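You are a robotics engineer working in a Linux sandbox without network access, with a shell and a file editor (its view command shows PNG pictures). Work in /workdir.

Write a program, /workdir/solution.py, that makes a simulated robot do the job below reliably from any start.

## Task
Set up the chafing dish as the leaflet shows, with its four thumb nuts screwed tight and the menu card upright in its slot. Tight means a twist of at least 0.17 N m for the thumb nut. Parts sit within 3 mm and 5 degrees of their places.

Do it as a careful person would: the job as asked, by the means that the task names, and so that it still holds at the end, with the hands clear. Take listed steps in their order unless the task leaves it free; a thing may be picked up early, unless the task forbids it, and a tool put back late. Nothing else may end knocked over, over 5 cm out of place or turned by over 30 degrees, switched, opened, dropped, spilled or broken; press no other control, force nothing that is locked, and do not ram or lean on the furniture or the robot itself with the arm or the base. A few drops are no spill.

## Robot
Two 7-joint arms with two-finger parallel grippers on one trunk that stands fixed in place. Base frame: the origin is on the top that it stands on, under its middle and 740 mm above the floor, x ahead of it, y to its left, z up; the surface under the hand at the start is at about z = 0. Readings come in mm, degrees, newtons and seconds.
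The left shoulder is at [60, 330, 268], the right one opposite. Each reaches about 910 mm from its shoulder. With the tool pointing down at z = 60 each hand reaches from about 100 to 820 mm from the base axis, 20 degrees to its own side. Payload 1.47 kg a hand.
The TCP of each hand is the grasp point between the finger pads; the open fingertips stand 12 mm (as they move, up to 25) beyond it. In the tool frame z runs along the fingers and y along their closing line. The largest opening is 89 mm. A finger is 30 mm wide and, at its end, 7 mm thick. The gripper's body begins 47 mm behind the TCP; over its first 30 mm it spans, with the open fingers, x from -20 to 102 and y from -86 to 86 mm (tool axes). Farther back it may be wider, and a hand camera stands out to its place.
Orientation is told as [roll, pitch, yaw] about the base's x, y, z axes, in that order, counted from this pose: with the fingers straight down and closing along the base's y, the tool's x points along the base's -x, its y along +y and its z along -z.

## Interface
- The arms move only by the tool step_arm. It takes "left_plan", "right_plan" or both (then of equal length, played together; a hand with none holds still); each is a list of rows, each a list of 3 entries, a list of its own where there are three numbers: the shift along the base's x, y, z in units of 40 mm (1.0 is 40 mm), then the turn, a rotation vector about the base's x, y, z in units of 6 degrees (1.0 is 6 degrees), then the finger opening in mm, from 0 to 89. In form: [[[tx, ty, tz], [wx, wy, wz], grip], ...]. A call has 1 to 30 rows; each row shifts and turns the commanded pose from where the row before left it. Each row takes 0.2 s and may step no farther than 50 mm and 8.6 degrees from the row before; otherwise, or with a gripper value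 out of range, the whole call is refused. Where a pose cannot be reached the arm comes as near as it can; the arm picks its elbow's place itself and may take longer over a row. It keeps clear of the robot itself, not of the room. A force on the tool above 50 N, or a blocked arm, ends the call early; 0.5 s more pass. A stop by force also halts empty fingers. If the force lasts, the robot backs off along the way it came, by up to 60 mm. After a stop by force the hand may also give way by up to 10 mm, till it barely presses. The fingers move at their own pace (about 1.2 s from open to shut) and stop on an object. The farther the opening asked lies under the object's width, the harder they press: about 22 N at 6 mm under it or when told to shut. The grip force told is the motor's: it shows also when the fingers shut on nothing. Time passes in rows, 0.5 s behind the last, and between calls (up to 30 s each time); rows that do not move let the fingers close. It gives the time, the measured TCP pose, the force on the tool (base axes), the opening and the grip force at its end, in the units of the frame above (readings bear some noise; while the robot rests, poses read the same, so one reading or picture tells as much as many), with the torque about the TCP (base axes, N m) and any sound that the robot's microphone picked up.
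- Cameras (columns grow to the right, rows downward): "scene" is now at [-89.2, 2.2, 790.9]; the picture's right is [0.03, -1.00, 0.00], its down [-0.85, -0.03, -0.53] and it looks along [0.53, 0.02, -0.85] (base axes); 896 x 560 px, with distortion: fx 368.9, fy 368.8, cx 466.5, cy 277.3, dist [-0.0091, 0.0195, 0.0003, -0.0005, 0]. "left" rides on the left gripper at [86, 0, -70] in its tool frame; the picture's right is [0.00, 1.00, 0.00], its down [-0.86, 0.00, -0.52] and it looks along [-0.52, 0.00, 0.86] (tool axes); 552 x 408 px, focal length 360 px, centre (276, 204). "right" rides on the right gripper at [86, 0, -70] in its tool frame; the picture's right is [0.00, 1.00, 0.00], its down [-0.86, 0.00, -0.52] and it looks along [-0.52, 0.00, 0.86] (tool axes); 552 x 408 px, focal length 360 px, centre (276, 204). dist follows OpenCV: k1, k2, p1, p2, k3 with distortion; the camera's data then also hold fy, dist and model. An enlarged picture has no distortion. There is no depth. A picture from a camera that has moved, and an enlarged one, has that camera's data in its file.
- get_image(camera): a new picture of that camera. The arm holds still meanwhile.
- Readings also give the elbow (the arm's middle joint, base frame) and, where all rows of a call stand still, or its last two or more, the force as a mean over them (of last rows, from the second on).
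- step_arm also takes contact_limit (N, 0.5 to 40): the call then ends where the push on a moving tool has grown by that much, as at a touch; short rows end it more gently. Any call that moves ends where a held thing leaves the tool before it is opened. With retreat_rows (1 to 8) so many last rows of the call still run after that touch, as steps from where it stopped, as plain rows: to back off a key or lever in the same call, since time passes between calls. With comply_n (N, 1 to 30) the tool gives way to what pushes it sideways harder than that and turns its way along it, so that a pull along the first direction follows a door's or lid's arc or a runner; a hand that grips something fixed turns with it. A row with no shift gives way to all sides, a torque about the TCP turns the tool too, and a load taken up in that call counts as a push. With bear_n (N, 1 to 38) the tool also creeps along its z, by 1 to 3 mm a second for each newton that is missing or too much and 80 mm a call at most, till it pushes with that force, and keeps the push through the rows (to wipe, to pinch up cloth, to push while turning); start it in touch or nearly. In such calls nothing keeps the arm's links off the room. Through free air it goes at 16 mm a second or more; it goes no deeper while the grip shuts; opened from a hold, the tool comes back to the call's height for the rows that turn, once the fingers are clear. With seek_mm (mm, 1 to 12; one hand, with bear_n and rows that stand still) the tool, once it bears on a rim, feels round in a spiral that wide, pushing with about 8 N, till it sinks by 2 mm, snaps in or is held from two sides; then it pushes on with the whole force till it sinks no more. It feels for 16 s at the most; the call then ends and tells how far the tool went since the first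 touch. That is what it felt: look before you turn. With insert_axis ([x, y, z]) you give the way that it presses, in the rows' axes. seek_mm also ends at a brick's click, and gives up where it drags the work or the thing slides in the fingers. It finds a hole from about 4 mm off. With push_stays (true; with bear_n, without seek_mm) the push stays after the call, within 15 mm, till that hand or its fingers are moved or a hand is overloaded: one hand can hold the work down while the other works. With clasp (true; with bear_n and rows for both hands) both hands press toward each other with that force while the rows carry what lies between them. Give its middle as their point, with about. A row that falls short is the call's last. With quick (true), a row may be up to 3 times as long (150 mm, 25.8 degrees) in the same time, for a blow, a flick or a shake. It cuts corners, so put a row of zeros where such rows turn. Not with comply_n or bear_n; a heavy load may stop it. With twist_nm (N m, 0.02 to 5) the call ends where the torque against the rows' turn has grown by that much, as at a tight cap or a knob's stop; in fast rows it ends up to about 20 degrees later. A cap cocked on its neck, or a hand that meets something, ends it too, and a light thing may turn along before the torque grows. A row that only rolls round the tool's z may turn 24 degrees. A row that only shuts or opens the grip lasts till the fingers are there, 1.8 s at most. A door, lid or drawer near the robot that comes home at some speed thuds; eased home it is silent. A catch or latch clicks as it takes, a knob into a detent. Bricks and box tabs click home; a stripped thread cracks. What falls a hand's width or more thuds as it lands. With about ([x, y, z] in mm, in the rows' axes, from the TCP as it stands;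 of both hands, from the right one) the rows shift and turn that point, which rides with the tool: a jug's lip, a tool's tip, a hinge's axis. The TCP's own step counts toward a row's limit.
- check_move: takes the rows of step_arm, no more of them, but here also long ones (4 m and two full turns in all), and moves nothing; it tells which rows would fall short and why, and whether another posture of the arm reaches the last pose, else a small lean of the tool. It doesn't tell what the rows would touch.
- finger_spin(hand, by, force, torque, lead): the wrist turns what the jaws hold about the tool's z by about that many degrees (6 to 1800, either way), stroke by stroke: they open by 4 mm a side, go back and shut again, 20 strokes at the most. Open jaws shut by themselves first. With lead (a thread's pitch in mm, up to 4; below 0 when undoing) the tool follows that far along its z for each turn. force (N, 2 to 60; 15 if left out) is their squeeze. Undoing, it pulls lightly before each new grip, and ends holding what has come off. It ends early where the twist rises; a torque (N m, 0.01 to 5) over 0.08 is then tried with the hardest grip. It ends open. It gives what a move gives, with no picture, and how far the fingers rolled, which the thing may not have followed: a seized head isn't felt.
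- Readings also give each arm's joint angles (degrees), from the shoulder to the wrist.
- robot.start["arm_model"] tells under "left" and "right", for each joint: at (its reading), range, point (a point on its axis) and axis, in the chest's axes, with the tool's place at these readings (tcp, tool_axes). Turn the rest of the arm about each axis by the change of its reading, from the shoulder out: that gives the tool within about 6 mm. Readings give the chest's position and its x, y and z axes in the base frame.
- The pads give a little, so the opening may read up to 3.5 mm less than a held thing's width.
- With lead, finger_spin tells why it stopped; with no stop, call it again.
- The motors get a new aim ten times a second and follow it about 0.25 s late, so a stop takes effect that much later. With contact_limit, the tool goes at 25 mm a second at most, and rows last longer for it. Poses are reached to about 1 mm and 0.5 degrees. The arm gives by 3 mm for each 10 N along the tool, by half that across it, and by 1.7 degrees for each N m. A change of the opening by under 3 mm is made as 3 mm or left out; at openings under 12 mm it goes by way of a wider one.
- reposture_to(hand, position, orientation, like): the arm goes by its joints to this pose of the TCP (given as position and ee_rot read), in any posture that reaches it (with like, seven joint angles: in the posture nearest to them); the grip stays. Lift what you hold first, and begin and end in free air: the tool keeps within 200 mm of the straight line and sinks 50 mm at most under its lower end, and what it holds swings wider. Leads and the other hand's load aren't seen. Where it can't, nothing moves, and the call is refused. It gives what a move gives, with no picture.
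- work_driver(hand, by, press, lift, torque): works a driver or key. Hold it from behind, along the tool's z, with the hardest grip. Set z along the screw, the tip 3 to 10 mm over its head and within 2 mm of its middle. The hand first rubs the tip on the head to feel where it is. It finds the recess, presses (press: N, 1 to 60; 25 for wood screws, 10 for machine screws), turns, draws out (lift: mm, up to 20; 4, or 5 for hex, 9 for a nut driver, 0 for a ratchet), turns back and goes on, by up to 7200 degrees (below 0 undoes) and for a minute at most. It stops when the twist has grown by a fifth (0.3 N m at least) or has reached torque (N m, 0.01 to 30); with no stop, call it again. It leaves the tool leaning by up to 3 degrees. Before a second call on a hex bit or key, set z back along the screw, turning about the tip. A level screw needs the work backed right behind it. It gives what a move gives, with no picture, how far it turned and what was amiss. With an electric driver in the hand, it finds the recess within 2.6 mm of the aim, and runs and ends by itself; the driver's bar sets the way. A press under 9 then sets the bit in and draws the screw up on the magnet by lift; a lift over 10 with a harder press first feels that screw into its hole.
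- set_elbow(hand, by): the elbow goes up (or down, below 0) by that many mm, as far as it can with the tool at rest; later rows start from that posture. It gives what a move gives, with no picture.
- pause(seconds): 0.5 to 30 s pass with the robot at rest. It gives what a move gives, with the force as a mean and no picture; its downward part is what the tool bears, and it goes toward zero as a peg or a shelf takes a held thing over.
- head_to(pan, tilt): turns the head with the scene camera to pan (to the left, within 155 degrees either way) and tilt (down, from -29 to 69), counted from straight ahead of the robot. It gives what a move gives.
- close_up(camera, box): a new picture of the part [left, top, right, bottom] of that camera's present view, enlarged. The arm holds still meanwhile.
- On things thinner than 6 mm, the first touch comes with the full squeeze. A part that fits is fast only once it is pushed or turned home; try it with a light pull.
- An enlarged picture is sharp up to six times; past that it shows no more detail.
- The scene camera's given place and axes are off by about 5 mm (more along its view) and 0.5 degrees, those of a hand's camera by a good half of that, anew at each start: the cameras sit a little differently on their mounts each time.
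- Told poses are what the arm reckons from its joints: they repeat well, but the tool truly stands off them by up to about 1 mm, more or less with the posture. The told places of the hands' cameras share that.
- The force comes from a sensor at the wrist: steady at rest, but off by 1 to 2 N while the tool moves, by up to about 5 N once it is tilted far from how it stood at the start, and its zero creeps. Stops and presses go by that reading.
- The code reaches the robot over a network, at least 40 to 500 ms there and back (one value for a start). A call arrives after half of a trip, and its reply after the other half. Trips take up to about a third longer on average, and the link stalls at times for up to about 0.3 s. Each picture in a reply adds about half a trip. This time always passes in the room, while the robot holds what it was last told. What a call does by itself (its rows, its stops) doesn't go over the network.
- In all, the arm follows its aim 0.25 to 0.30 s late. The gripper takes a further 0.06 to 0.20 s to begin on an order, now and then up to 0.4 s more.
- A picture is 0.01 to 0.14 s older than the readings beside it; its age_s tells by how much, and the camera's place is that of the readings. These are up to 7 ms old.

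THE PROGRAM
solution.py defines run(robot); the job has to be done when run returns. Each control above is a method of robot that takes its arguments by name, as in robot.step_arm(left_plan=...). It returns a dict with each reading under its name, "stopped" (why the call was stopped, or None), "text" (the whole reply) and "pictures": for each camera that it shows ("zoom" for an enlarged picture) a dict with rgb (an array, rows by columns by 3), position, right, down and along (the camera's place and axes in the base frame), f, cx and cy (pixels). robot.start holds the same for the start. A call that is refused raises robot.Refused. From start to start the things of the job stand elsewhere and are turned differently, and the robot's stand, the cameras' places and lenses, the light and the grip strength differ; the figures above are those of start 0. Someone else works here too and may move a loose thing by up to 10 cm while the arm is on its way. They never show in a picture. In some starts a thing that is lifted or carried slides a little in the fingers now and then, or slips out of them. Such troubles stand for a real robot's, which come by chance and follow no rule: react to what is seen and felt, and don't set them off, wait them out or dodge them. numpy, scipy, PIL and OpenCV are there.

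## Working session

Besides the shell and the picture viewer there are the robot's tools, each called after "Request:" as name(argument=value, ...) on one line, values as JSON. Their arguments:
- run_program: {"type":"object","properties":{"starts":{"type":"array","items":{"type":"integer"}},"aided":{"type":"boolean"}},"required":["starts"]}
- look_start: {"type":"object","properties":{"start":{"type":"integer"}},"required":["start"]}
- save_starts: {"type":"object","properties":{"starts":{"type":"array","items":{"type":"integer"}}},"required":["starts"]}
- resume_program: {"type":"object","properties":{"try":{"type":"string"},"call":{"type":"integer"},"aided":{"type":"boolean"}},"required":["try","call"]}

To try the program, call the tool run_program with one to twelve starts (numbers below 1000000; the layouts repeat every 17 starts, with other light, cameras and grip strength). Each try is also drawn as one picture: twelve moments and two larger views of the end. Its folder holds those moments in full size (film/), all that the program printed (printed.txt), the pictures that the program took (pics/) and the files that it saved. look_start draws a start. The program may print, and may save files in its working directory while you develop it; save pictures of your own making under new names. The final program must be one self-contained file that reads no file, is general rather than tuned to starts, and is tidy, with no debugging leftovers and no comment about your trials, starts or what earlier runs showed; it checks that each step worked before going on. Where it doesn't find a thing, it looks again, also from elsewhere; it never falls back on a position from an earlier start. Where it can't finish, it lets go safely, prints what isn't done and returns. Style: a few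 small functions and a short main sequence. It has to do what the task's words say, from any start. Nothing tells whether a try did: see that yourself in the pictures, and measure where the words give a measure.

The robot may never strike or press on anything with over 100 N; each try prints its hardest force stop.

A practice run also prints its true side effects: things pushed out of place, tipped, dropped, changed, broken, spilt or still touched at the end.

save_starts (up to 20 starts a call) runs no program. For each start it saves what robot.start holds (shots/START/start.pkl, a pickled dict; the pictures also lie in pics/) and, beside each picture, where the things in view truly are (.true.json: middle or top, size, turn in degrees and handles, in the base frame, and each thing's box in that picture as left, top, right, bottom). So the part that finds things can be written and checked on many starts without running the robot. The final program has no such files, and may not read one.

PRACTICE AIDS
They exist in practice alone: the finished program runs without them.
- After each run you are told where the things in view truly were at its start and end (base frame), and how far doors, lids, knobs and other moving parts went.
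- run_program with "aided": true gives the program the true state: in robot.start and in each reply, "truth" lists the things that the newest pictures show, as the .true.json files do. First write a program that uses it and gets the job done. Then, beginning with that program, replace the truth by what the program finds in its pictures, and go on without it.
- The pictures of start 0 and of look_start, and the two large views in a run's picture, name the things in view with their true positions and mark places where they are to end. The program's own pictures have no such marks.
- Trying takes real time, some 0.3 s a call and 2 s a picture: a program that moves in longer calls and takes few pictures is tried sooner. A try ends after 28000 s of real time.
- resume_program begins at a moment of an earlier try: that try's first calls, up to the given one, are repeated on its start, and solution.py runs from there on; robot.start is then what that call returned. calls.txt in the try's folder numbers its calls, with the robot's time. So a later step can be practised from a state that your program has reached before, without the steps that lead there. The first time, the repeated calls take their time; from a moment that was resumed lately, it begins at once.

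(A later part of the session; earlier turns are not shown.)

```bash
cd /workdir && wc -l src/* && cat src/a_geometry.py src/b_parts.py
```

```text
   72 src/a_geometry.py
  234 src/b_parts.py
  234 src/c_vision.py
  112 src/d_reach.py
  195 src/e_robot.py
  270 src/f_finding.py
  357 src/g_handling.py
  182 src/h_steps.py
   49 src/i_job.py
 1705 total
"""Sets up the chafing dish in the leaflet's order.

Parts are found by fitting their edges in the pictures, carried along paths that are checked against
a model of the table, set down by touch and then looked at again. Units: mm, degrees, newtons.
"""
from contextlib import suppress
from dataclasses import dataclass, field
from itertools import product
from operator import attrgetter, itemgetter

import cv2
import numpy as np
from scipy.ndimage import gaussian_filter1d
from scipy.spatial.transform import Rotation


class Trouble(Exception):
    """A step didn't work out."""


# ---------------------------------------------------------------- poses

EYE = np.eye(4)
DOWN = np.diag([-1.0, 1, -1, 1])
CORNERS = list(product((-1, 1), (-1, 1)))
inv, norm = np.linalg.inv, np.linalg.norm


def pose(x=0, y=0, z=0, yaw=0, pitch=0, roll=0):
    T = np.eye(4)
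    T[:3, :3] = Rotation.from_euler("xyz", [roll, pitch, yaw], degrees=True).as_matrix()
    T[:3, 3] = x, y, z
    return T


def from_axes(x, y, z, origin):
    T = np.eye(4)
    T[:3] = np.transpose([x, y, z, origin])
    return T


def from_twist(twist):
    return from_axes(*cv2.Rodrigues(np.radians(twist[3:]))[0].T, twist[:3])


def apply(T, points):
    return np.asarray(points) @ T[:3, :3].T + T[:3, 3]


def shifted(T, x=0, y=0, z=0):
    T = T.copy()
    T[:3, 3] += x, y, z
    return T


def turn_between(A, B):
    """The rotation vector, in base axes, that turns pose A into pose B."""
    return np.degrees(cv2.Rodrigues(B[:3, :3] @ A[:3, :3].T)[0].ravel())


def distance(A, B):
    return norm(A[:3, 3] - B[:3, 3])


def heading(vector):
    return np.degrees(np.arctan2(vector[1], vector[0]))


def lean(T):
    return np.degrees(np.arccos(np.clip(T[2, 2], -1, 1)))


# ---------------------------------------------------------------- the kit

GREY, YELLOW = 0, 1


def edge_rows(points, tangents, sign, channel):
    """Edge samples; sign tells whether the inside is higher (1) or lower (-1) in the channel, or either (0)."""
    tangents = tangents / norm(tangents, axis=1)[:, None]
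    return np.c_[points, tangents, np.full(len(points), sign), np.full(len(points), channel)]


def outline(corners, count, sign, channel=GREY):
    """Samples spread evenly round a polygon that runs anticlockwise as the camera sees it."""
    sides = np.roll(corners, -1, 0) - corners
    lengths = norm(sides, axis=1)
    along = (np.arange(count) + 0.5) / count * lengths.sum()
    i = np.searchsorted(lengths.cumsum(), along)
    part = 1 - (lengths.cumsum()[i] - along) / lengths[i]
    return edge_rows(corners[i] + part[:, None] * sides[i], sides[i], sign, channel)


def oblong(width, depth, z, x=0, y=0):
    return np.array([[x + a * width / 2, y + b * depth / 2, z] for a, b in ((-1, -1), (1, -1), (1, 1), (-1, 1))])


def circle(radius, z, x=0, y=0):
    a = np.radians(np.arange(0, 360, 10))
    return np.c_[x + radius * np.cos(a), y + radius * np.sin(a), np.full(len(a), z)]


def rounded(width, depth, z, radius):
    ring = circle(radius, z)
    return ring + np.sign(ring.round(6)) * [width / 2 - radius, depth / 2 - radius, 0]


def block(width, depth, foot, top, x=0, y=0, frame=EYE):
    return frame @ pose(x, y, (foot + top) / 2), np.array([width, depth, top - foot]) / 2


def disc(radius, foot, top, x=0):
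    return [block(1.9 * radius, 1.1 * radius, foot, top, frame=pose(x, yaw=yaw)) for yaw in (0, 60, 120)]


def walls(width, depth, thick, foot, top, x=0, y=0):
    return ([block(thick, depth, foot, top, x + s * (width - thick) / 2, y) for s in (-1, 1)]
            + [block(width, thick, foot, top, x, y + s * (depth - thick) / 2) for s in (-1, 1)])


@dataclass(eq=False)
class Hold:
    """A way to take a part: the tool's pose in the part's frame, and the width between the pads."""
    grasp: np.ndarray
    width: float
    cost: float


@dataclass(eq=False)
class Kind:
    name: str
    size: float
    period: int                                     # it looks the same after this turn; 0 if round
    edges: list
    solids: list
    hulls: list = field(default_factory=list)       # convex bodies seen by their silhouettes
    holds: list = field(default_factory=list)
    drags: list = field(default_factory=list)       # holds that only do for sliding it along the table
    topples: int = 40                               # the most that it may lean after a fall
    tint: float = -1                                # the least yellowness of its middle

    @property
    def box(self):
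        """The middle and the half sizes of a box round it."""
        corners = Part(self, EYE).corners
        return (corners.min(0) + corners.max(0)) / 2, np.ptp(corners, axis=0) / 2

    @property
    def span(self):
        return 2 * norm(self.box[1])


@dataclass(eq=False)
class Part:
    kind: Kind
    pose: np.ndarray
    base: "Part" = None                             # the part that it sits in or on
    lost: bool = False

    @property
    def root(self):
        return self.base.root if self.base else self

    @property
    def solids(self):
        return [(self.pose @ frame, half) for frame, half in self.kind.solids]

    @property
    def corners(self):
        return np.vstack([apply(frame, list(product(*zip(-half, half)))) for frame, half in self.solids])

    @property
    def middle(self):
        return apply(self.pose, self.kind.box[0])

    def moved(self, move):
        return Part(self.kind, move @ self.pose)


def turns_of(kind):
    """The turns about its upright axis after which a part looks the same."""
    return range(0, 360, kind.period or 15)


def nearest_like(kind, T, near):
    """Of the poses in which a part looks as it does at T, the one that is turned least from `near`."""
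    return min((T @ pose(yaw=yaw) for yaw in turns_of(kind)), key=lambda like: norm(turn_between(like, near)))


def fingertip(gap):
    """How far the fingertips stand beyond the TCP at this opening."""
    return np.sqrt(55 ** 2 - (gap / 2 - 9) ** 2) - 30


def pad_reach(tilt):
    """How far a tilted pad reaches under its middle."""
    return 15 * (abs(np.cos(np.radians(tilt))) + abs(np.sin(np.radians(tilt))))


def hold_at(pads, width, cost):
    return Hold(pads @ DOWN @ pose(z=15 - fingertip(width)), width, cost)


def from_above(x, y, low, yaw, width, cost=0):
    """Holds at several tilts, in which the fingers reach down to the level `low`."""
    return [hold_at(pose(x, y, low + pad_reach(tilt), yaw, tilt), width, cost + 0.8 * abs(tilt))
            for tilt in range(-48, 49, 12)]


def all_round(low, width, step=15, cost=0):
    return [hold for yaw in range(0, 360, step) for hold in from_above(0, 0, low, yaw, width, cost)]


def both_ways(x, y, low, yaw, width, cost=0):
    return [hold for s in (-1, 1) for flip in (0, 180) for hold in from_above(s * x, s * y, low, yaw + flip, width, cost)]


def slanted(levels, tilt, width):
    """Holds that keep the fingers off the table when the part lies on its +x side."""
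    return [hold_at(pose(min(0, width / 2 - 1 - pad_reach(tilt)), 0, z, 0, tilt + more) @ pose(yaw=flip), width,
                    45 + 4 * i + abs(more) / 2)
            for i, z in enumerate(levels) for more in (0, -8, 8) for flip in (0, 180)]


SOCKETS = [(137 * a, 60 * b) for a, b in CORNERS]
BOARD = pose(roll=60) @ pose(y=151.5)

TRAY = Kind(
    "burner tray", 310, 360,
    edges=[outline(oblong(310, 202, 12, y=-11), 144, 1), outline(oblong(80, 12.8, 24, y=-102), 10, 1, YELLOW)]
    + [outline(oblong(16.6, 16.6, 34, x, y), 8, -1) for x, y in SOCKETS]
    + [outline(circle(30.5, 24, x), 12, -1) for x in (-55, 55)],
    solids=[block(310, 202, 0, 12, y=-11)] + walls(80, 12.8, 4, 12, 24, y=-102)
    + [wall for x, y in SOCKETS for wall in walls(24.6, 24.6, 4, 12, 34, x, y)],
    drags=both_ways(0, 0, 14, 90, 56))
CAN = Kind(
    "fuel can", 58, 0,
    edges=[outline(circle(27.75, 39.8), 36, 0), outline(circle(29.4, 4.5), 32, -1, YELLOW),
           outline(circle(29.4, 35), 32, 1, YELLOW)],
    solids=disc(29, 0, 40),
    holds=all_round(17, 58) + slanted([4], -135, 58) + slanted([21], -90, 58), topples=180)
LEG = Kind(
    "leg", 60, 90,
    edges=[outline(oblong(15.7, 15.7, 100), 20, 0)],
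    hulls=[(np.r_[oblong(15.8, 15.8, 0), oblong(15.8, 15.8, 100)], 40, 0, GREY),
           (np.r_[circle(3.1, 104), circle(3.1, 120.2), circle(2.1, 121.2)], 12, 0, GREY)],
    solids=[block(16, 16, 0, 100), block(6, 6, 100, 121)],
    holds=all_round(64, 16, 90) + all_round(79, 16, 90, 6) + slanted([80, 95, 62], -45, 16)
    + slanted([50, 25, 75], -90, 16), topples=120)
FRAME = Kind(
    "pan frame", 306, 180,
    edges=[outline(oblong(306, 178, 12), 160, 1), outline(oblong(223, 153, 12), 120, -1)]
    + [outline(circle(3.9, 12, x, y), 8, -1) for x, y in SOCKETS],
    solids=[block(41.5, 178, 0, 12, x=s * 132.25) for s in (-1, 1)]
    + [block(223, 12.5, 0, 12, y=s * 82.75) for s in (-1, 1)],
    holds=[hold for (low, cost), off in product(((-8, 0), (0.7, 15)), (0, -12, 12))
           for hold in both_ways(132.25, off, low, 90, 41.5, cost + 2 * abs(off))
           + both_ways(off, 82.75, low, 0, 12.5, cost + 2 * abs(off) + 50)],
    drags=[hold for off in (0, -30, 30, -60, 60) for hold in both_ways(132.25, off, 3, 90, 41.5, abs(off) / 6)])
NUT = Kind(
    "thumb nut", 25, 0,
    edges=[],
    hulls=[(np.r_[circle(12.3, 0), circle(12.3, 13), circle(10, 16.8), circle(3, 20)], 32, 1, YELLOW)],
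    solids=disc(12.5, 0, 19),
    holds=all_round(2.5, 24.5) + slanted([18], -45, 24.5) + slanted([-2.5], -135, 24.5)
    + slanted([7], -90, 24.5), topples=180, tint=0.33)
PAN = Kind(
    "water pan", 236, 180,
    edges=[outline(oblong(236, 166, 46), 140, 1), outline(oblong(215, 145, 46), 100, 0)],
    solids=walls(220, 150, 3, 0, 43) + walls(236, 166, 11, 43, 46) + [block(220, 150, 0, 3)]
    + [block(4, 50, 46, 70, x=s * 116) for s in (-1, 1)],
    holds=both_ways(116, 0, 48, 90, 4),
    drags=both_ways(116, 0, 48, 90, 4) + both_ways(0, 77.5, 34, 0, 11, 10))
DISH = Kind(
    "food dish", 138, 180,
    edges=[outline(rounded(95, 131, 63.5, 7), 56, -1)],
    hulls=[(np.r_[rounded(99, 135, 4, 9), rounded(101.5, 137.5, 63.5, 10)], 72, 1, GREY)],
    solids=walls(102, 138, 3.5, 0, 64) + [block(102, 138, 0, 3)],
    holds=both_ways(49, 0, 46, 90, 4) + both_ways(0, 67, 46, 0, 4, 30)
    + [hold for a, b in CORNERS for hold in from_above(49 * a, 43 * b, 46, 90 * b, 4, 8)])
LID = Kind(
    "dish lid", 138, 180,
    edges=[outline(oblong(100, 138, 10.5), 72, 1)],
    hulls=[(np.r_[circle(12, 20), circle(12, 30)], 20, -1, GREY)],
    solids=[block(100, 138, 8, 11), block(90, 126, 0, 8)] + disc(12, 11, 31),
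    holds=all_round(14, 24))
CARD = Kind(
    "menu card", 70, 180,
    edges=[outline(oblong(69, 4, 55), 24, 1)],
    hulls=[(np.r_[oblong(70, 4, 0), oblong(70, 4, 55)], 48, 1, GREY)],
    solids=[block(70, 4, 0, 55)],
    holds=all_round(43, 4, 180) + all_round(46, 4, 180, 10) + all_round(49, 4, 180, 30))
RACK = Kind(
    "rack", 320, 360,
    edges=[outline(oblong(320, 36, 5, x=-10), 64, 1, YELLOW)],
    hulls=[(np.r_[oblong(190, 36, 0, x=-75), oblong(190, 36, 25, x=-75)], 40, 1, YELLOW)],
    solids=[block(320, 36, 0, 5, x=-10), block(190, 36, 5, 25, x=-75), block(86, 18, 5, 17, x=95)])
EASEL = Kind(
    "leaflet", 426, 360,
    edges=[outline(apply(BOARD, oblong(426, 303, 0)), 72, 1), outline(oblong(426, 193, 3, y=96.5), 48, 1)],
    solids=[block(426, 303, -3, 0, frame=BOARD), block(426, 193, 0, 3, y=96.5)])

IN_RACK = [Part(CARD, pose(95, 0, 5))] + [Part(LEG, pose(-50 * i, 0, 5)) for i in range(4)]
KIT = {TRAY: 1, EASEL: 1, RACK: 1, FRAME: 1, PAN: 1, DISH: 2, LID: 2, CAN: 2, NUT: 4}
```

```bash
cd /workdir && cat src/c_vision.py
```

```text
# ---------------------------------------------------------------- seeing

ON_TABLE = np.array([30, 30, 0.01, 0.01, 0.01, 15])
NEAR = np.array([3, 3, 0.01, 0.01, 0.01, 1])
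STILL = NEAR / 3
ROUGH = np.array([30, 30, 4, 0.5, 0.5, 15])
ANY_WAY = np.array([15, 15, 15, 10, 10, 10])
FIXED = np.full(6, 1e-4)
QUALITY = attrgetter("quality")


def blocked(points, eye, solids):
    """Which points are hidden from the eye by these boxes."""
    if not solids:
        return np.zeros(len(points), bool)
    frames, half = np.array([s[0] for s in solids]), np.array([s[1] for s in solids])[..., None] - 0.6
    back = frames[:, :3, :3].transpose(0, 2, 1)
    start, ray = back @ (points.T - frames[:, :3, 3:]), back @ (eye - points).T + 1e-9
    a, b = (-half - start) / ray, (half - start) / ray
    enter, leave = np.minimum(a, b).max(1), np.maximum(a, b).min(1)
    return ((enter < leave) & (enter > 0) & (enter < 1)).any(0)


class Picture:
    """An undistorted picture, as a grey and a yellowness channel, with its camera."""

    def __init__(self, data, mount=EYE, fingers=()):
        self.told = from_axes(data["right"], data["down"], data["along"], data["position"])
        self.pose = self.told @ mount
        self.f, self.centre = data["f"], np.array([data["cx"], data["cy"]])
        self.fingers = list(fingers)
        rgb = data["rgb"].astype("f")
        smooth = cv2.GaussianBlur(rgb, (0, 0), 1)
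        warm, blue = smooth[..., :2].mean(2), smooth[..., 2]
        self.channels = np.array([rgb.mean(2), (warm - blue) / (warm + blue + 12)])
        self.size = np.array(rgb.shape[1::-1])

    def project(self, points):
        local = (points - self.pose[:3, 3]) @ self.pose[:3, :3]
        return local[..., :2] / np.maximum(local[..., 2:], 1) * self.f + self.centre

    def scale(self, points):
        """Pixels to the mm at these points."""
        return self.f / np.maximum((points - self.pose[:3, 3]) @ self.pose[:3, 2], 1)

    def sightline(self, pixel, levels):
        """The points at these levels that show at the pixel."""
        ray = self.pose[:3, :3] @ np.r_[(pixel - self.centre) / self.f, 1]
        return self.pose[:3, 3] + np.outer((levels - self.pose[2, 3]) / ray[2], ray)

    def inside(self, pixels, rim=4):
        return ((pixels > rim) & (pixels < self.size - rim)).all(-1)

    def tint(self, part):
        """The yellowness of the picture where the part's middle is."""
        pixels = self.project((part.corners + 2 * part.corners.mean(0)) / 3).astype(int).clip(0, self.size - 1)
        return np.median(self.channels[YELLOW, pixels[:, 1], pixels[:, 0]])

    def edges(self, parts, solids=()):
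        """The parts' unhidden edge samples: points, pixels, inward normals in the picture, signs, channels."""
        eye, samples = self.pose[:3, 3], []
        for part in parts:
            T, rows = part.pose, np.vstack(part.kind.edges or [np.zeros((0, 8))])
            rows = [rows[~blocked(apply(T, rows[:, :3]), eye, part.solids)]]
            for corners, count, sign, channel in part.kind.hulls:
                order = cv2.convexHull(self.project(apply(T, corners)).astype("f"), clockwise=True, returnPoints=False)
                rows.append(outline(corners[order.ravel()], count, sign, channel))
            rows = np.vstack(rows)
            rows[:, :3], rows[:, 3:6] = apply(T, rows[:, :3]), rows[:, 3:6] @ T[:3, :3].T
            rows[:, 6] *= np.where((T[2, 3] > 6) & (rows[:, 7] == GREY), 0.25, 1)
            others = [solid for other in parts if other is not part for solid in other.solids]
            samples.append(rows[~blocked(rows[:, :3], eye, self.fingers + list(solids) + others)])
        rows = np.vstack(samples)
        pixels = self.project(rows[:, :3])
        along = self.project(rows[:, :3] + rows[:, 3:6]) - pixels
        normals = along[:, ::-1] * [1, -1] / (norm(along, axis=1)[:, None] + 1e-9)
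        return rows[:, :3], pixels, normals, rows[:, 6], rows[:, 7].astype(int)

    def match(self, parts, reach, solids):
        """For each edge sample in view: how far (mm) along its normal the picture shows an edge, if at all."""
        sample = self.edges(parts, solids)
        points, pixels, normals, signs, channels = [a[self.inside(sample[1])] for a in sample]
        if not len(points):
            return points, normals, np.zeros(0), np.zeros(0, bool)
        scale = self.scale(points)
        span = np.clip(reach * scale, 2, 45)[:, None]
        steps = np.arange(-int(span.max() + 3), int(span.max() + 3) + 0.1, 0.5)
        sideways = normals[:, ::-1] * [-1, 1]
        profile = np.zeros((len(points), len(steps)))
        for aside, channel in product((-3, -1.5, 0, 1.5, 3), set(channels)):
            grid = (pixels + aside * sideways - 0.5)[:, None] + steps[:, None] * normals[:, None]
            values = cv2.remap(self.channels[channel], grid.astype("f"), None, cv2.INTER_LINEAR,
                               borderMode=cv2.BORDER_REPLICATE)
            profile += values * (channels == channel)[:, None] / 5
        slope = 2 * gaussian_filter1d(profile, 1.6, axis=1, order=1)
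        slope = slope * signs[:, None] + abs(slope) * (1 - abs(signs[:, None]))
        strength = slope / np.where(channels[:, None] == GREY, 0.03 * (profile + 25), 0.008)
        peak = (slope >= np.roll(slope, 1, 1)) & (slope >= np.roll(slope, -1, 1)) & (abs(steps) <= span)
        merit = peak * (strength > 1) * np.sqrt(np.maximum(slope, 0)) * np.exp(-(steps / span) ** 2)
        i, k = np.arange(len(points)), merit.argmax(1).clip(1, len(steps) - 2)
        before, at, after = slope[i, k - 1], slope[i, k], slope[i, k + 1]
        offset = steps[k] + 0.25 * (before - after) / np.minimum(before - 2 * at + after, -1e-9)
        return points, normals, offset / scale, merit[i, k] > 0

    def direction_maps(self, slack):
        """Edge strength within `slack` pixels, for each channel: 16 directions, then 16 of either sign."""
        maps = []
        for image, floor in ((np.log(self.channels[GREY] + 15), 0.035), (self.channels[YELLOW], 0.02)):
            gy, gx = np.gradient(cv2.GaussianBlur(image, (0, 0), max(0.8, slack / 3)))
            size = np.hypot(gx, gy) + 1e-9
            weight = size ** 2 / (size ** 2 + (floor / max(1, slack / 3)) ** 2)
            kernel = np.ones((2 * round(slack) + 1,) * 2, "u1")
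            signed = []
            for a in np.arange(16) * np.pi / 8:
                facing = ((gx * float(np.cos(a)) + gy * float(np.sin(a))) / size - 0.7).clip(0) / 0.3
                near = cv2.dilate((255 * facing * weight).astype("u1"), kernel)
                signed.append(cv2.blur(near, kernel.shape))
            maps += signed + [np.maximum(signed[k], signed[k - 8]) for k in range(16)]
        maps = np.array(maps)
        maps[:, [0, -1]] = maps[:, :, [0, -1]] = 60
        return maps


@dataclass
class Fit:
    move: np.ndarray
    quality: float                                  # the share of the edge samples in view that the pictures show
    count: int
    mount: np.ndarray


def fit(parts, pictures, spread=ON_TABLE, axes=None, solids=(), reach=6, mount_spread=FIXED):
    """The move, of about `spread` along and about `axes`, that lays the parts' edges on the pictures' edges."""
    axes = pose(*parts[0].pose[:3, 3]) if axes is None else axes
    move, mount = EYE, inv(pictures[0].told) @ pictures[0].pose
    prior, x = 1.0 / np.r_[spread, mount_spread] ** 2, np.zeros(12)
    if not parts[0].kind.period and lean(parts[0].pose) < 45:
        prior[5] = 1e6
    for span in np.geomspace(reach, 1, 7):
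        rows, misses, hits, ways = [], [], [], []
        for picture in pictures:
            points, normals, offset, found = picture.match([p.moved(move) for p in parts], span, solids)
            hits.append(found & (abs(offset) < np.maximum(0.7, 1.1 / picture.scale(points))))
            seen = apply(inv(picture.pose), points)
            pull = np.c_[normals, -(normals * seen[:, :2]).sum(1) / seen[:, 2]]
            push = pull @ picture.pose[:3, :3].T @ axes[:3, :3]
            arm = apply(inv(axes), points) - x[:3]
            ways.append(push[:, :2] / (norm(push[:, :2], axis=1)[:, None] + 1e-9))
            rows.append(np.c_[push, np.radians(np.cross(arm, push)), -pull, -np.radians(np.cross(seen, pull))][found])
            misses.append(offset[found])
        J, miss, step = np.vstack(rows), np.concatenate(misses), np.zeros(12)
        for softness in (1, 0.5, 0.3, 0.3):
            weight = 2 / (1 + ((miss - J @ step) / (softness * span)) ** 2) ** 2
            step = np.linalg.solve(J.T * weight @ J + np.diag(prior), J.T @ (weight * miss) - prior * x)
        x += step
        move = axes @ from_twist(x[:6]) @ inv(axes)
        if mount_spread is not FIXED:
            for picture in pictures:
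                picture.pose = picture.told @ mount @ from_twist(x[6:])
    hits, ways = np.concatenate(hits), np.vstack(ways)
    worst = np.linalg.eigvals(np.linalg.solve(ways.T @ ways + 3 * np.eye(2), ways.T * hits @ ways + 1.2 * np.eye(2))).real
    return Fit(move, min(hits.sum() / (len(hits) + 3), 1.6 * worst.min()), len(hits), mount @ from_twist(x[6:]))


def likeness(picture, maps, parts, shifts):
    """How well the picture's edges suit the parts, for each of the shifts."""
    points, _, normals, signs, channels = [a[::1 + len(a) // 80] for a in picture.edges(parts)]
    way = np.round(np.arctan2(normals[:, 1], normals[:, 0]) * 8 / np.pi + 8 * (signs < 0)).astype(int) % 16
    seen, moves = apply(inv(picture.pose), points).astype("f"), (shifts @ picture.pose[:3, :3]).astype("f")
    x, y, z = seen.T[:, None] + moves.T[..., None]
    u, v = [(a / z.clip(1) * picture.f + int(centre)).clip(0, int(size) - 1).astype(int)
            for a, centre, size in zip((x, y), picture.centre, picture.size)]
    return maps[32 * channels + 16 * (abs(signs) < 1) + way, v, u].sum(1) / (len(points) + 3)


def search(parts, picture, area, count=4):
    """The likeliest places for a group of parts, given at the origin, within area = (x0, x1, y0, y1)."""
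    kind = parts[0].kind
    step = np.clip(kind.size / 25, 2, 10)
    middle = np.array([np.mean(area[:2]), np.mean(area[2:]), 0])
    maps = picture.direction_maps(np.clip(0.6 * step * picture.scale(middle), 1, 9))
    period = kind.period if lean(parts[0].pose) < 1 else 360
    tile = np.arange(-15, 16) * step
    shifts = np.array(list(product(tile, tile, [0])))
    found, best = [], []
    for x, y in product(*[np.arange(low + tile[-1], high + tile[-1], 31 * step) for low, high in (area[:2], area[2:])]):
        if picture.inside(picture.project(apply(pose(x, y), tile[-1] * oblong(2, 2, 0))), -60).any():
            for yaw in np.arange(0, period or 1, np.degrees(2 * step / kind.size)):
                score = likeness(picture, maps, [part.moved(pose(x, y, 0, yaw)) for part in parts], shifts)
                found += [(score[i], x + shifts[i, 0], y + shifts[i, 1], yaw) for i in np.argsort(score)[:-40:-1]]
    for _, x, y, yaw in sorted(found, reverse=True)[:3000]:
        if len(best) < count and all(np.hypot(x - a, y - b) > step + 10 or 4 < abs(yaw - c) < period - 4
                                     for a, b, c in best):
            best.append((x, y, yaw))
    return [pose(x, y, 0, yaw) for x, y, yaw in best]


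def attitudes(kind):
    """Turns that cover the ways in which a fallen part may lie."""
    step = np.clip(1500 / kind.span, 8, 20)
    for tilt in np.linspace(0, kind.topples, round(kind.topples / step) + 1):
        spins = kind.period if kind.topples < 90 or not tilt else 0
        for towards in np.linspace(0, 360, int(360 * np.sin(np.radians(tilt)) / step) + 1, endpoint=False):
            for spin in np.arange(0, spins or 1, step):
                yield pose(yaw=towards, pitch=tilt) @ pose(yaw=spin)


def search_anyhow(kind, pictures, point, count=16):
    """The likeliest poses of a part that lies anyhow on the first picture's line of sight to the point."""
    first, step, centred = pictures[0], max(2.2, kind.span / 30), pose(*-kind.box[0])
    along = first.sightline(first.project(point), np.arange(5, 190, 0.8 * step)) - point
    across = step * np.array(list(product(range(-10, 11), repeat=2))) @ first.pose[:3, :2].T
    maps = [picture.direction_maps(np.clip(0.8 * step * picture.scale(point), 1, 12)) for picture in pictures]
    found, best = [], []
    for turn in attitudes(kind):
        part = Part(kind, pose(*point) @ turn @ centred)
        shifts = (across[np.argsort(likeness(first, maps[0], [part], across))[-10:], None] + along).reshape(-1, 3)
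        score = sum(likeness(picture, one, [part], shifts) for picture, one in zip(pictures, maps))
        score *= part.corners[:, 2].min() + shifts[:, 2] > -1.5 * step
        found.append((score.max(), shifted(part.pose, *shifts[score.argmax()])))
    for _, T in sorted(found, key=lambda pair: -pair[0])[:20 * count]:
        corners = Part(kind, T).corners
        if len(best) < count and all(abs(corners - Part(kind, other).corners).max() > 2.5 * step for other in best):
            best.append(T)
    return best


def differences(before, after):
    """Where two pictures from the same place differ."""
    grey = np.log((after.channels[GREY] + 20) / (before.channels[GREY] + 20))
    change = abs(grey - np.median(grey)) + 2 * abs(after.channels[YELLOW] - before.channels[YELLOW])
    return cv2.GaussianBlur(change, (0, 0), 1.5) > 0.2
```

```bash
cd /workdir && cat src/d_reach.py src/e_robot.py
```

```text
# ---------------------------------------------------------------- the arms' shape and reach

SIDES = {"left": -1, "right": 1}
CAMERA = from_axes([0, 1, 0], [-0.8563, 0, -0.5165], [-0.5165, 0, 0.8563], [86, 0, -70])
LINKS = np.array([[0, 0, 0], [0, 0, 293], [52.5, 0, 0], [-77.5, 0, 342.5], [0, 0, 0], [-76, 0, 97], [0, 0, 150]])
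LIMITS = np.array([[-150, -100, -150, 38, -150, 8, -166], [150, 110, 150, 170, 150, 170, 166]])
TOOL = 7
ARM_BALLS = np.array(                               # link, place in the link's frame, radius
    [[1, 0, y, z, radius] for y, radius in ((0, 60), (38, 64), (72, 68)) for z in (0, 35, 70, 100)]
    + [[1, 0, 0, z, 55] for z in range(140, 300, 40)]
    + [[3, 0, y, 0, 62] for y in (-40, 40)]
    + [[3, -77.5, 0, z, 58] for z in range(20, 340, 50)]
    + [[5, 0, y, 0, 55] for y in (-35, 35)]
    + [[5, -76, 0, z, 55] for z in (0, 45, 90)])
FURNITURE = [block(3000, 3000, -50, 0), block(70, 60, 0, 900, x=-10), block(90, 50, 230, 310, x=15)]
FURNITURE += [block(120, 120, 0, 155, 60, 330 * side) for side in (-1, 1)]


def link_frames(side, joints):
    """The frame of each joint, then that of the tool."""
    T, frames = shifted(EYE, 60, -330 * side, 268), []
    for i, angle in enumerate(np.radians(joints)):
        c, s, turn = np.cos(angle), np.sin(angle), np.eye(4)
        turn[:3, :3] = [[c, 0, s], [0, 1, 0], [-s, 0, c]] if i % 2 else [[c, -s * side, 0], [s * side, c, 0], [0, 0, 1]]
        frames.append(T @ turn)
        T = shifted(frames[-1], *frames[-1][:3, :3] @ LINKS[i])
    return np.array(frames + [T @ np.diag([-1.0, -1, 1, 1])])


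def solve_joints(side, T, swivel, guess=None):
    """The joint angles for tool pose T with the third joint at `swivel`; None if out of reach."""
    wrist = apply(T, [0, 0, -247]) - [60, -330 * side, 268]
    if norm(wrist) > 725:
        return None
    roll = side * (180 - (heading(-T[:3, 0]) - heading(wrist)) % 360)
    joints = np.array([side * heading(wrist) - 0.8 * swivel, 10, swivel, 100, 0, 70, roll] if guess is None else guess)
    free = [0, 1, 3, 4, 5, 6]
    for _ in range(30):
        frames = link_frames(side, joints)
        miss = np.r_[T[:3, 3] - frames[TOOL, :3, 3], 200 * np.radians(turn_between(frames[TOOL], T))]
        if abs(miss).max() < 0.05:
            if guess is None:
                joints[6] = (joints[6] + 180) % 360 - 180
            return joints if ((joints > LIMITS[0]) & (joints < LIMITS[1])).all() else None
        axes = np.array([frames[i, :3, 1] if i % 2 else side * frames[i, :3, 2] for i in free])
        J = np.vstack([np.cross(axes, frames[TOOL, :3, 3] - frames[free, :3, 3]).T, 200 * axes.T])
        step = np.degrees(np.linalg.solve(J.T @ J + 4 * np.eye(6), J.T @ miss))
        joints[free] += step * min(1, 25 / abs(step).max())
    return None


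def raised(joints, angle):
    """The posture with the whole arm swung up about the shoulder."""
    return joints + angle * np.array([0, -1, 0, 0, 0, 1, 0])


def backed(T, height):
    """Tool pose T drawn back by `height`, as straight up as the fingers can go along what they straddle."""
    up = np.array([0, 0, 1.0]) - T[2, 1] * T[:3, 1]
    return shifted(T, *up * height / norm(up))


def finger_solids(T, gap):
    tip, half = fingertip(gap), gap / 2
    return [block(width, thick, foot, top, y=s * (half + aside), frame=T) for s in (-1, 1)
            for width, thick, aside, foot, top in ((31, 8, 4, tip - 12, tip + 1), (33, 15, 7.5, -40, tip - 9),
                                                   (40, 50, 27, -60, tip - 36))]


def hand_balls(gap):
    tip, half = fingertip(gap), gap / 2
    finger = ([[x, half + 3.5, tip - z, 3.5] for x in (-11.5, -6, 0, 6, 11.5) for z in (3.5, 9)]
              + [[x, half + 6.5, tip - z, 6.5] for x in (-8.5, 0, 8.5) for z in (16, 24, 32)]
              + [[x, half + 18, tip - 44, 11] for x in (-6, 6)]
              + [[0, 37 + 0.74 * half, -43, 17], [0, 28, -72, 25], [0, 15, -105, 37], [0, 12, -145, 42]])
    balls = np.vstack([finger, np.multiply(finger, [1, -1, 1, 1]), [[84, 0, -78, 25], [50, 0, -100, 22]]])
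    return np.c_[np.full(len(balls), TOOL), balls]


def points_in(solids):
    return np.vstack([apply(frame, list(product(*[np.linspace(-h, h, int(h // 14) + 2) for h in half])))
                      for frame, half in solids])


def load_balls(kind, carried):
    """Points all over a part that rides with the tool."""
    return np.array([[TOOL, *point, 0] for point in points_in(Part(kind, carried).solids)])


def placed_balls(side, joints, balls):
    frames = link_frames(side, joints)
    frames[:TOOL, :, 1] *= side
    frames = frames[balls[:, 0].astype(int)]
    return np.einsum("nij,nj->ni", frames[:, :3, :3], balls[:, 1:4]) + frames[:, :3, 3], balls[:, 4]


class Room:
    """Boxes to keep clear of."""

    def __init__(self, solids):
        self.frames, self.half = np.array([s[0] for s in solids]), np.array([s[1] for s in solids])

    def clearance(self, centres, radii=0):
        local = (centres[None] - self.frames[:, None, :3, 3]) @ self.frames[:, :3, :3]
        outside = np.maximum(abs(local) - self.half[:, None], 0)
        return (np.sqrt(np.einsum("ijk,ijk->ij", outside, outside).min(0)) - radii).min()


def gap_between(these, those):
    return min(Room(those).clearance(points_in(these)), Room(these).clearance(points_in(those)))


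# ---------------------------------------------------------------- the robot

SWIVELS = (0, -20, 20, -40, 40, -60, 60)
STRIDE = np.array([60, 90, 70, 90, 50, 70, 110])     # the most that each joint turns in one move
PARKED = np.array([26, -16, -45, 105, -11, 85, 0.0])


@dataclass
class Access:
    """A way to a tool pose: the posture in which the arm arrives over it."""
    cost: float
    joints: np.ndarray


class Arm:
    def __init__(self, cell, name):
        self.cell, self.name, self.side = cell, name, SIDES[name]
        self.mount, self.opening, self.width = EYE, 89, 0
        self.load, self.carried = None, EYE             # the part in the hand, and its pose in the tool's frame

    def read(self, what):
        return np.array(self.cell.state[f"{self.name}_{what}"], float)

    @property
    def tool(self):
        return pose(*self.read("position"), *self.read("ee_rot")[::-1]) @ DOWN

    @property
    def joints(self):
        return self.read("joint angles")

    @property
    def grips(self):
        return abs(self.read("finger_gap") - self.width) < 2.5

    @property
    def solids(self):
        balls = placed_balls(self.side, self.joints, np.vstack([ARM_BALLS, hand_balls(self.opening)[-8:]]))
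        return [(shifted(EYE, *centre), np.full(3, 0.8 * radius)) for centre, radius in zip(*balls)]

    @property
    def fingers(self):
        return finger_solids(self.tool, self.read("finger_gap"))

    def room(self, but=()):
        others = [solid for arm in self.cell.arms if arm is not self for solid in arm.solids]
        return Room(FURNITURE + others + self.cell.solids(but=(self.load, *but)))

    def order(self, control, **arguments):
        reply = self.cell.call(control, **{name: value for name, value in arguments.items() if value is not None})
        if self.load:
            self.load.pose = self.tool @ self.carried
            if not self.grips:
                raise Trouble(f"the {self.load.kind.name} has slipped")
        return reply

    def slide(self, T, gap=None, pace=20, pivot=None, **options):
        """Takes the tool to pose T, the TCP or `pivot` going straight; tells why it was stopped, if it was."""
        self.opening = self.opening if gap is None else float(np.clip(gap, 0, 89))
        shift, turn = T[:3, 3] - self.tool[:3, 3], turn_between(self.tool, T)
        count = int(np.clip(np.ceil(max(norm(shift) / pace, norm(turn) / 3)), 1, 30))
        if pivot is not None:
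            shift, options["about"] = apply(T @ inv(self.tool), pivot) - pivot, (pivot - self.tool[:3, 3]).tolist()
        rows = [[(shift / 40 / count).tolist(), (turn / 6 / count).tolist(), self.opening]] * count
        return self.order("step_arm", **{f"{self.name}_plan": rows}, **options)["stopped"]

    def stay(self, count=1, gap=None, **options):
        """Rows that stand still, to work the fingers or to press."""
        self.opening = self.opening if gap is None else float(np.clip(gap, 0, 89))
        return self.order("step_arm", **{f"{self.name}_plan": [[[0, 0, 0], [0, 0, 0], self.opening]] * count}, **options)

    def access(self, T, gap, rise, room):
        """The best posture for coming down to tool pose T from `rise` above it; None if there is none."""
        balls, ways = np.vstack([ARM_BALLS, hand_balls(gap)]), []
        hand = balls[len(ARM_BALLS):]
        if min(room.clearance(apply(backed(T, h), hand[:, 1:4]), hand[:, 4]) for h in (0, rise / 4, rise / 2)) < 0.3:
            return None
        for swivel in SWIVELS:
            low = solve_joints(self.side, T, swivel)
            high = None if low is None else solve_joints(self.side, backed(T, rise), swivel, low)
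            if high is not None:
                free = min(room.clearance(*placed_balls(self.side, joints, ARM_BALLS)) for joints in (low, high))
                strain = max(0, 65 - min(low[3], high[3])) + max(0, abs(low[6]) - 120) / 3 + max(0, 30 - low[5])
                if free > -6:
                    ways.append(Access(abs(swivel) / 4 + strain / 2 + max(0, 40 - free) / 2 + 5 * max(0, 8 - free), high))
                if free > 40:
                    break
        return min(ways, key=lambda way: way.cost, default=None)

    def route(self, goal):
        """Postures to go through from here to `goal`, with the hand and its load well clear of things."""
        room, start = self.room(), self.joints
        moving = np.vstack([hand_balls(self.opening)] + ([load_balls(self.load.kind, self.carried)] if self.load else []))
        for margin, *lifts in sorted(product((25, 12, 3, -8), *[(0, 3, 7, 12, 22, 40)] * 2), key=lambda c: (-c[0], sum(c))):
            balls = np.vstack([ARM_BALLS + [0, 0, 0, 0, min(margin, 0)], moving + [0, 0, 0, 0, max(margin, 1)]])
            path = [start, raised(start, lifts[0]), raised(goal, lifts[1]), goal]
            steps = [q for a, b in zip(path, path[1:]) for q in np.linspace(a, b, int(abs(a - b)[:6].max() / 2.5
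                     + abs(a - b)[6] / 8) + 1, endpoint=False)[1:]]
            if all(room.clearance(*placed_balls(self.side, joints, balls)) > 0 for joints in steps[::3] + steps):
                return [q for a, b in zip(path, path[1:]) if abs(a - b).max() > 0.3
                        for q in np.linspace(a, b, int((abs(a - b) / STRIDE).max()) + 2)[1:]]
        raise Trouble(f"the {self.name} arm has no free path")

    def travel(self, goal):
        for joints in self.route(goal):
            T = link_frames(self.side, joints)[TOOL]
            angles = Rotation.from_matrix((T @ DOWN)[:3, :3]).as_euler("xyz", degrees=True)
            stopped = self.order("reposture_to", hand=self.name, position=T[:3, 3].tolist(),
                                 orientation=angles.tolist(), like=joints.tolist())["stopped"]
            if stopped:
                raise Trouble(f"the {self.name} arm was stopped: {stopped}")

    @property
    def parked(self):
        return distance(self.tool, link_frames(self.side, PARKED)[TOOL]) < 10

    def park(self):
        if not self.parked:
            self.travel(PARKED)

    def look(self, points=None):
        """A picture from this hand, enlarged on the points if any are given."""
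        box = zoom_box(self.tool @ CAMERA, 360, np.array([276, 204]), np.array([552, 408]), points)
        data = self.order("close_up", camera=self.name, box=box)["pictures"]["zoom"]
        return Picture(data, self.mount, self.fingers)

    def viewpoint(self, point, span, yaws=range(0, 360, 30)):
        """A posture that has the camera look down at the point from `span` away; None if there is none."""
        room, ways = self.room(), []
        for slant, yaw in product((15, 30, 0, 45), yaws):
            eye = pose(*point, yaw, 31.1 - slant) @ DOWN @ CAMERA
            eye[:3, 3] = point - span * eye[:3, 2]
            way = self.access(eye @ inv(CAMERA), 89, 0, room)
            if way and room.clearance(*placed_balls(self.side, way.joints, hand_balls(89))) > 25:
                ways.append((way.cost + abs(slant - 15) / 2 + abs(way.joints - self.joints).max() / 20, way.joints))
        return min(ways, key=itemgetter(0))[1] if ways else None


def zoom_box(eye, f, centre, size, points):
    """The part of a camera's view that holds the points."""
    if points is None:
        return [0, 0, *size.tolist()]
    local = apply(inv(eye), points)
    pixels = (local[:, :2] / np.maximum(local[:, 2:], 1) * f + centre).clip(0, size)
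    half = size / 2 * np.clip(((np.ptp(pixels, axis=0) + 16) / size).max(), 0.25, 1)
    middle = ((pixels.min(0) + pixels.max(0)) / 2).clip(half, size - half)
    return [*(middle - half).tolist(), *(middle + half).tolist()]


class Cell:
    """The robot, and what it knows of the things on the table."""

    def __init__(self, robot):
        self.robot, self.state, self.parts = robot, dict(robot.start), []
        self.arms = [Arm(self, name) for name in SIDES]
        self.mount, self.head = EYE, robot.start["pictures"]["scene"]
        self.before = None                              # the last picture of the table with nothing amiss
        self.spots = []                                 # the loose parts as they stood at first

    def call(self, control, **arguments):
        try:
            reply = getattr(self.robot, control)(**arguments)
        except self.robot.Refused as refusal:
            raise Trouble(f"{control} was refused: {refusal}") from None
        self.state.update(reply)
        return reply

    @property
    def tray(self):
        return self.of(TRAY)[0]

    def of(self, kind):
        return [part for part in self.parts if part.kind is kind]

    def group(self, part):
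        """The parts that move as one with this part, the lowest first."""
        return [part.root] + [other for other in self.parts if other.base and other.root is part.root]

    def solids(self, but=()):
        return [solid for part in self.parts if part not in but for solid in part.solids]

    def park(self, but=None):
        for arm in self.arms:
            if arm is not but:
                arm.park()

    def look(self, points):
        """A picture from the head, enlarged on the points."""
        head = self.head
        box = zoom_box(from_axes(head["right"], head["down"], head["along"], head["position"]), head["f"],
                       np.array([head["cx"], head["cy"]]), np.array(head["rgb"].shape[1::-1]), points)
        data = self.call("close_up", camera="scene", box=box)["pictures"]["zoom"]
        return Picture(data, self.mount, [solid for arm in self.arms for solid in arm.solids + arm.fingers])
```

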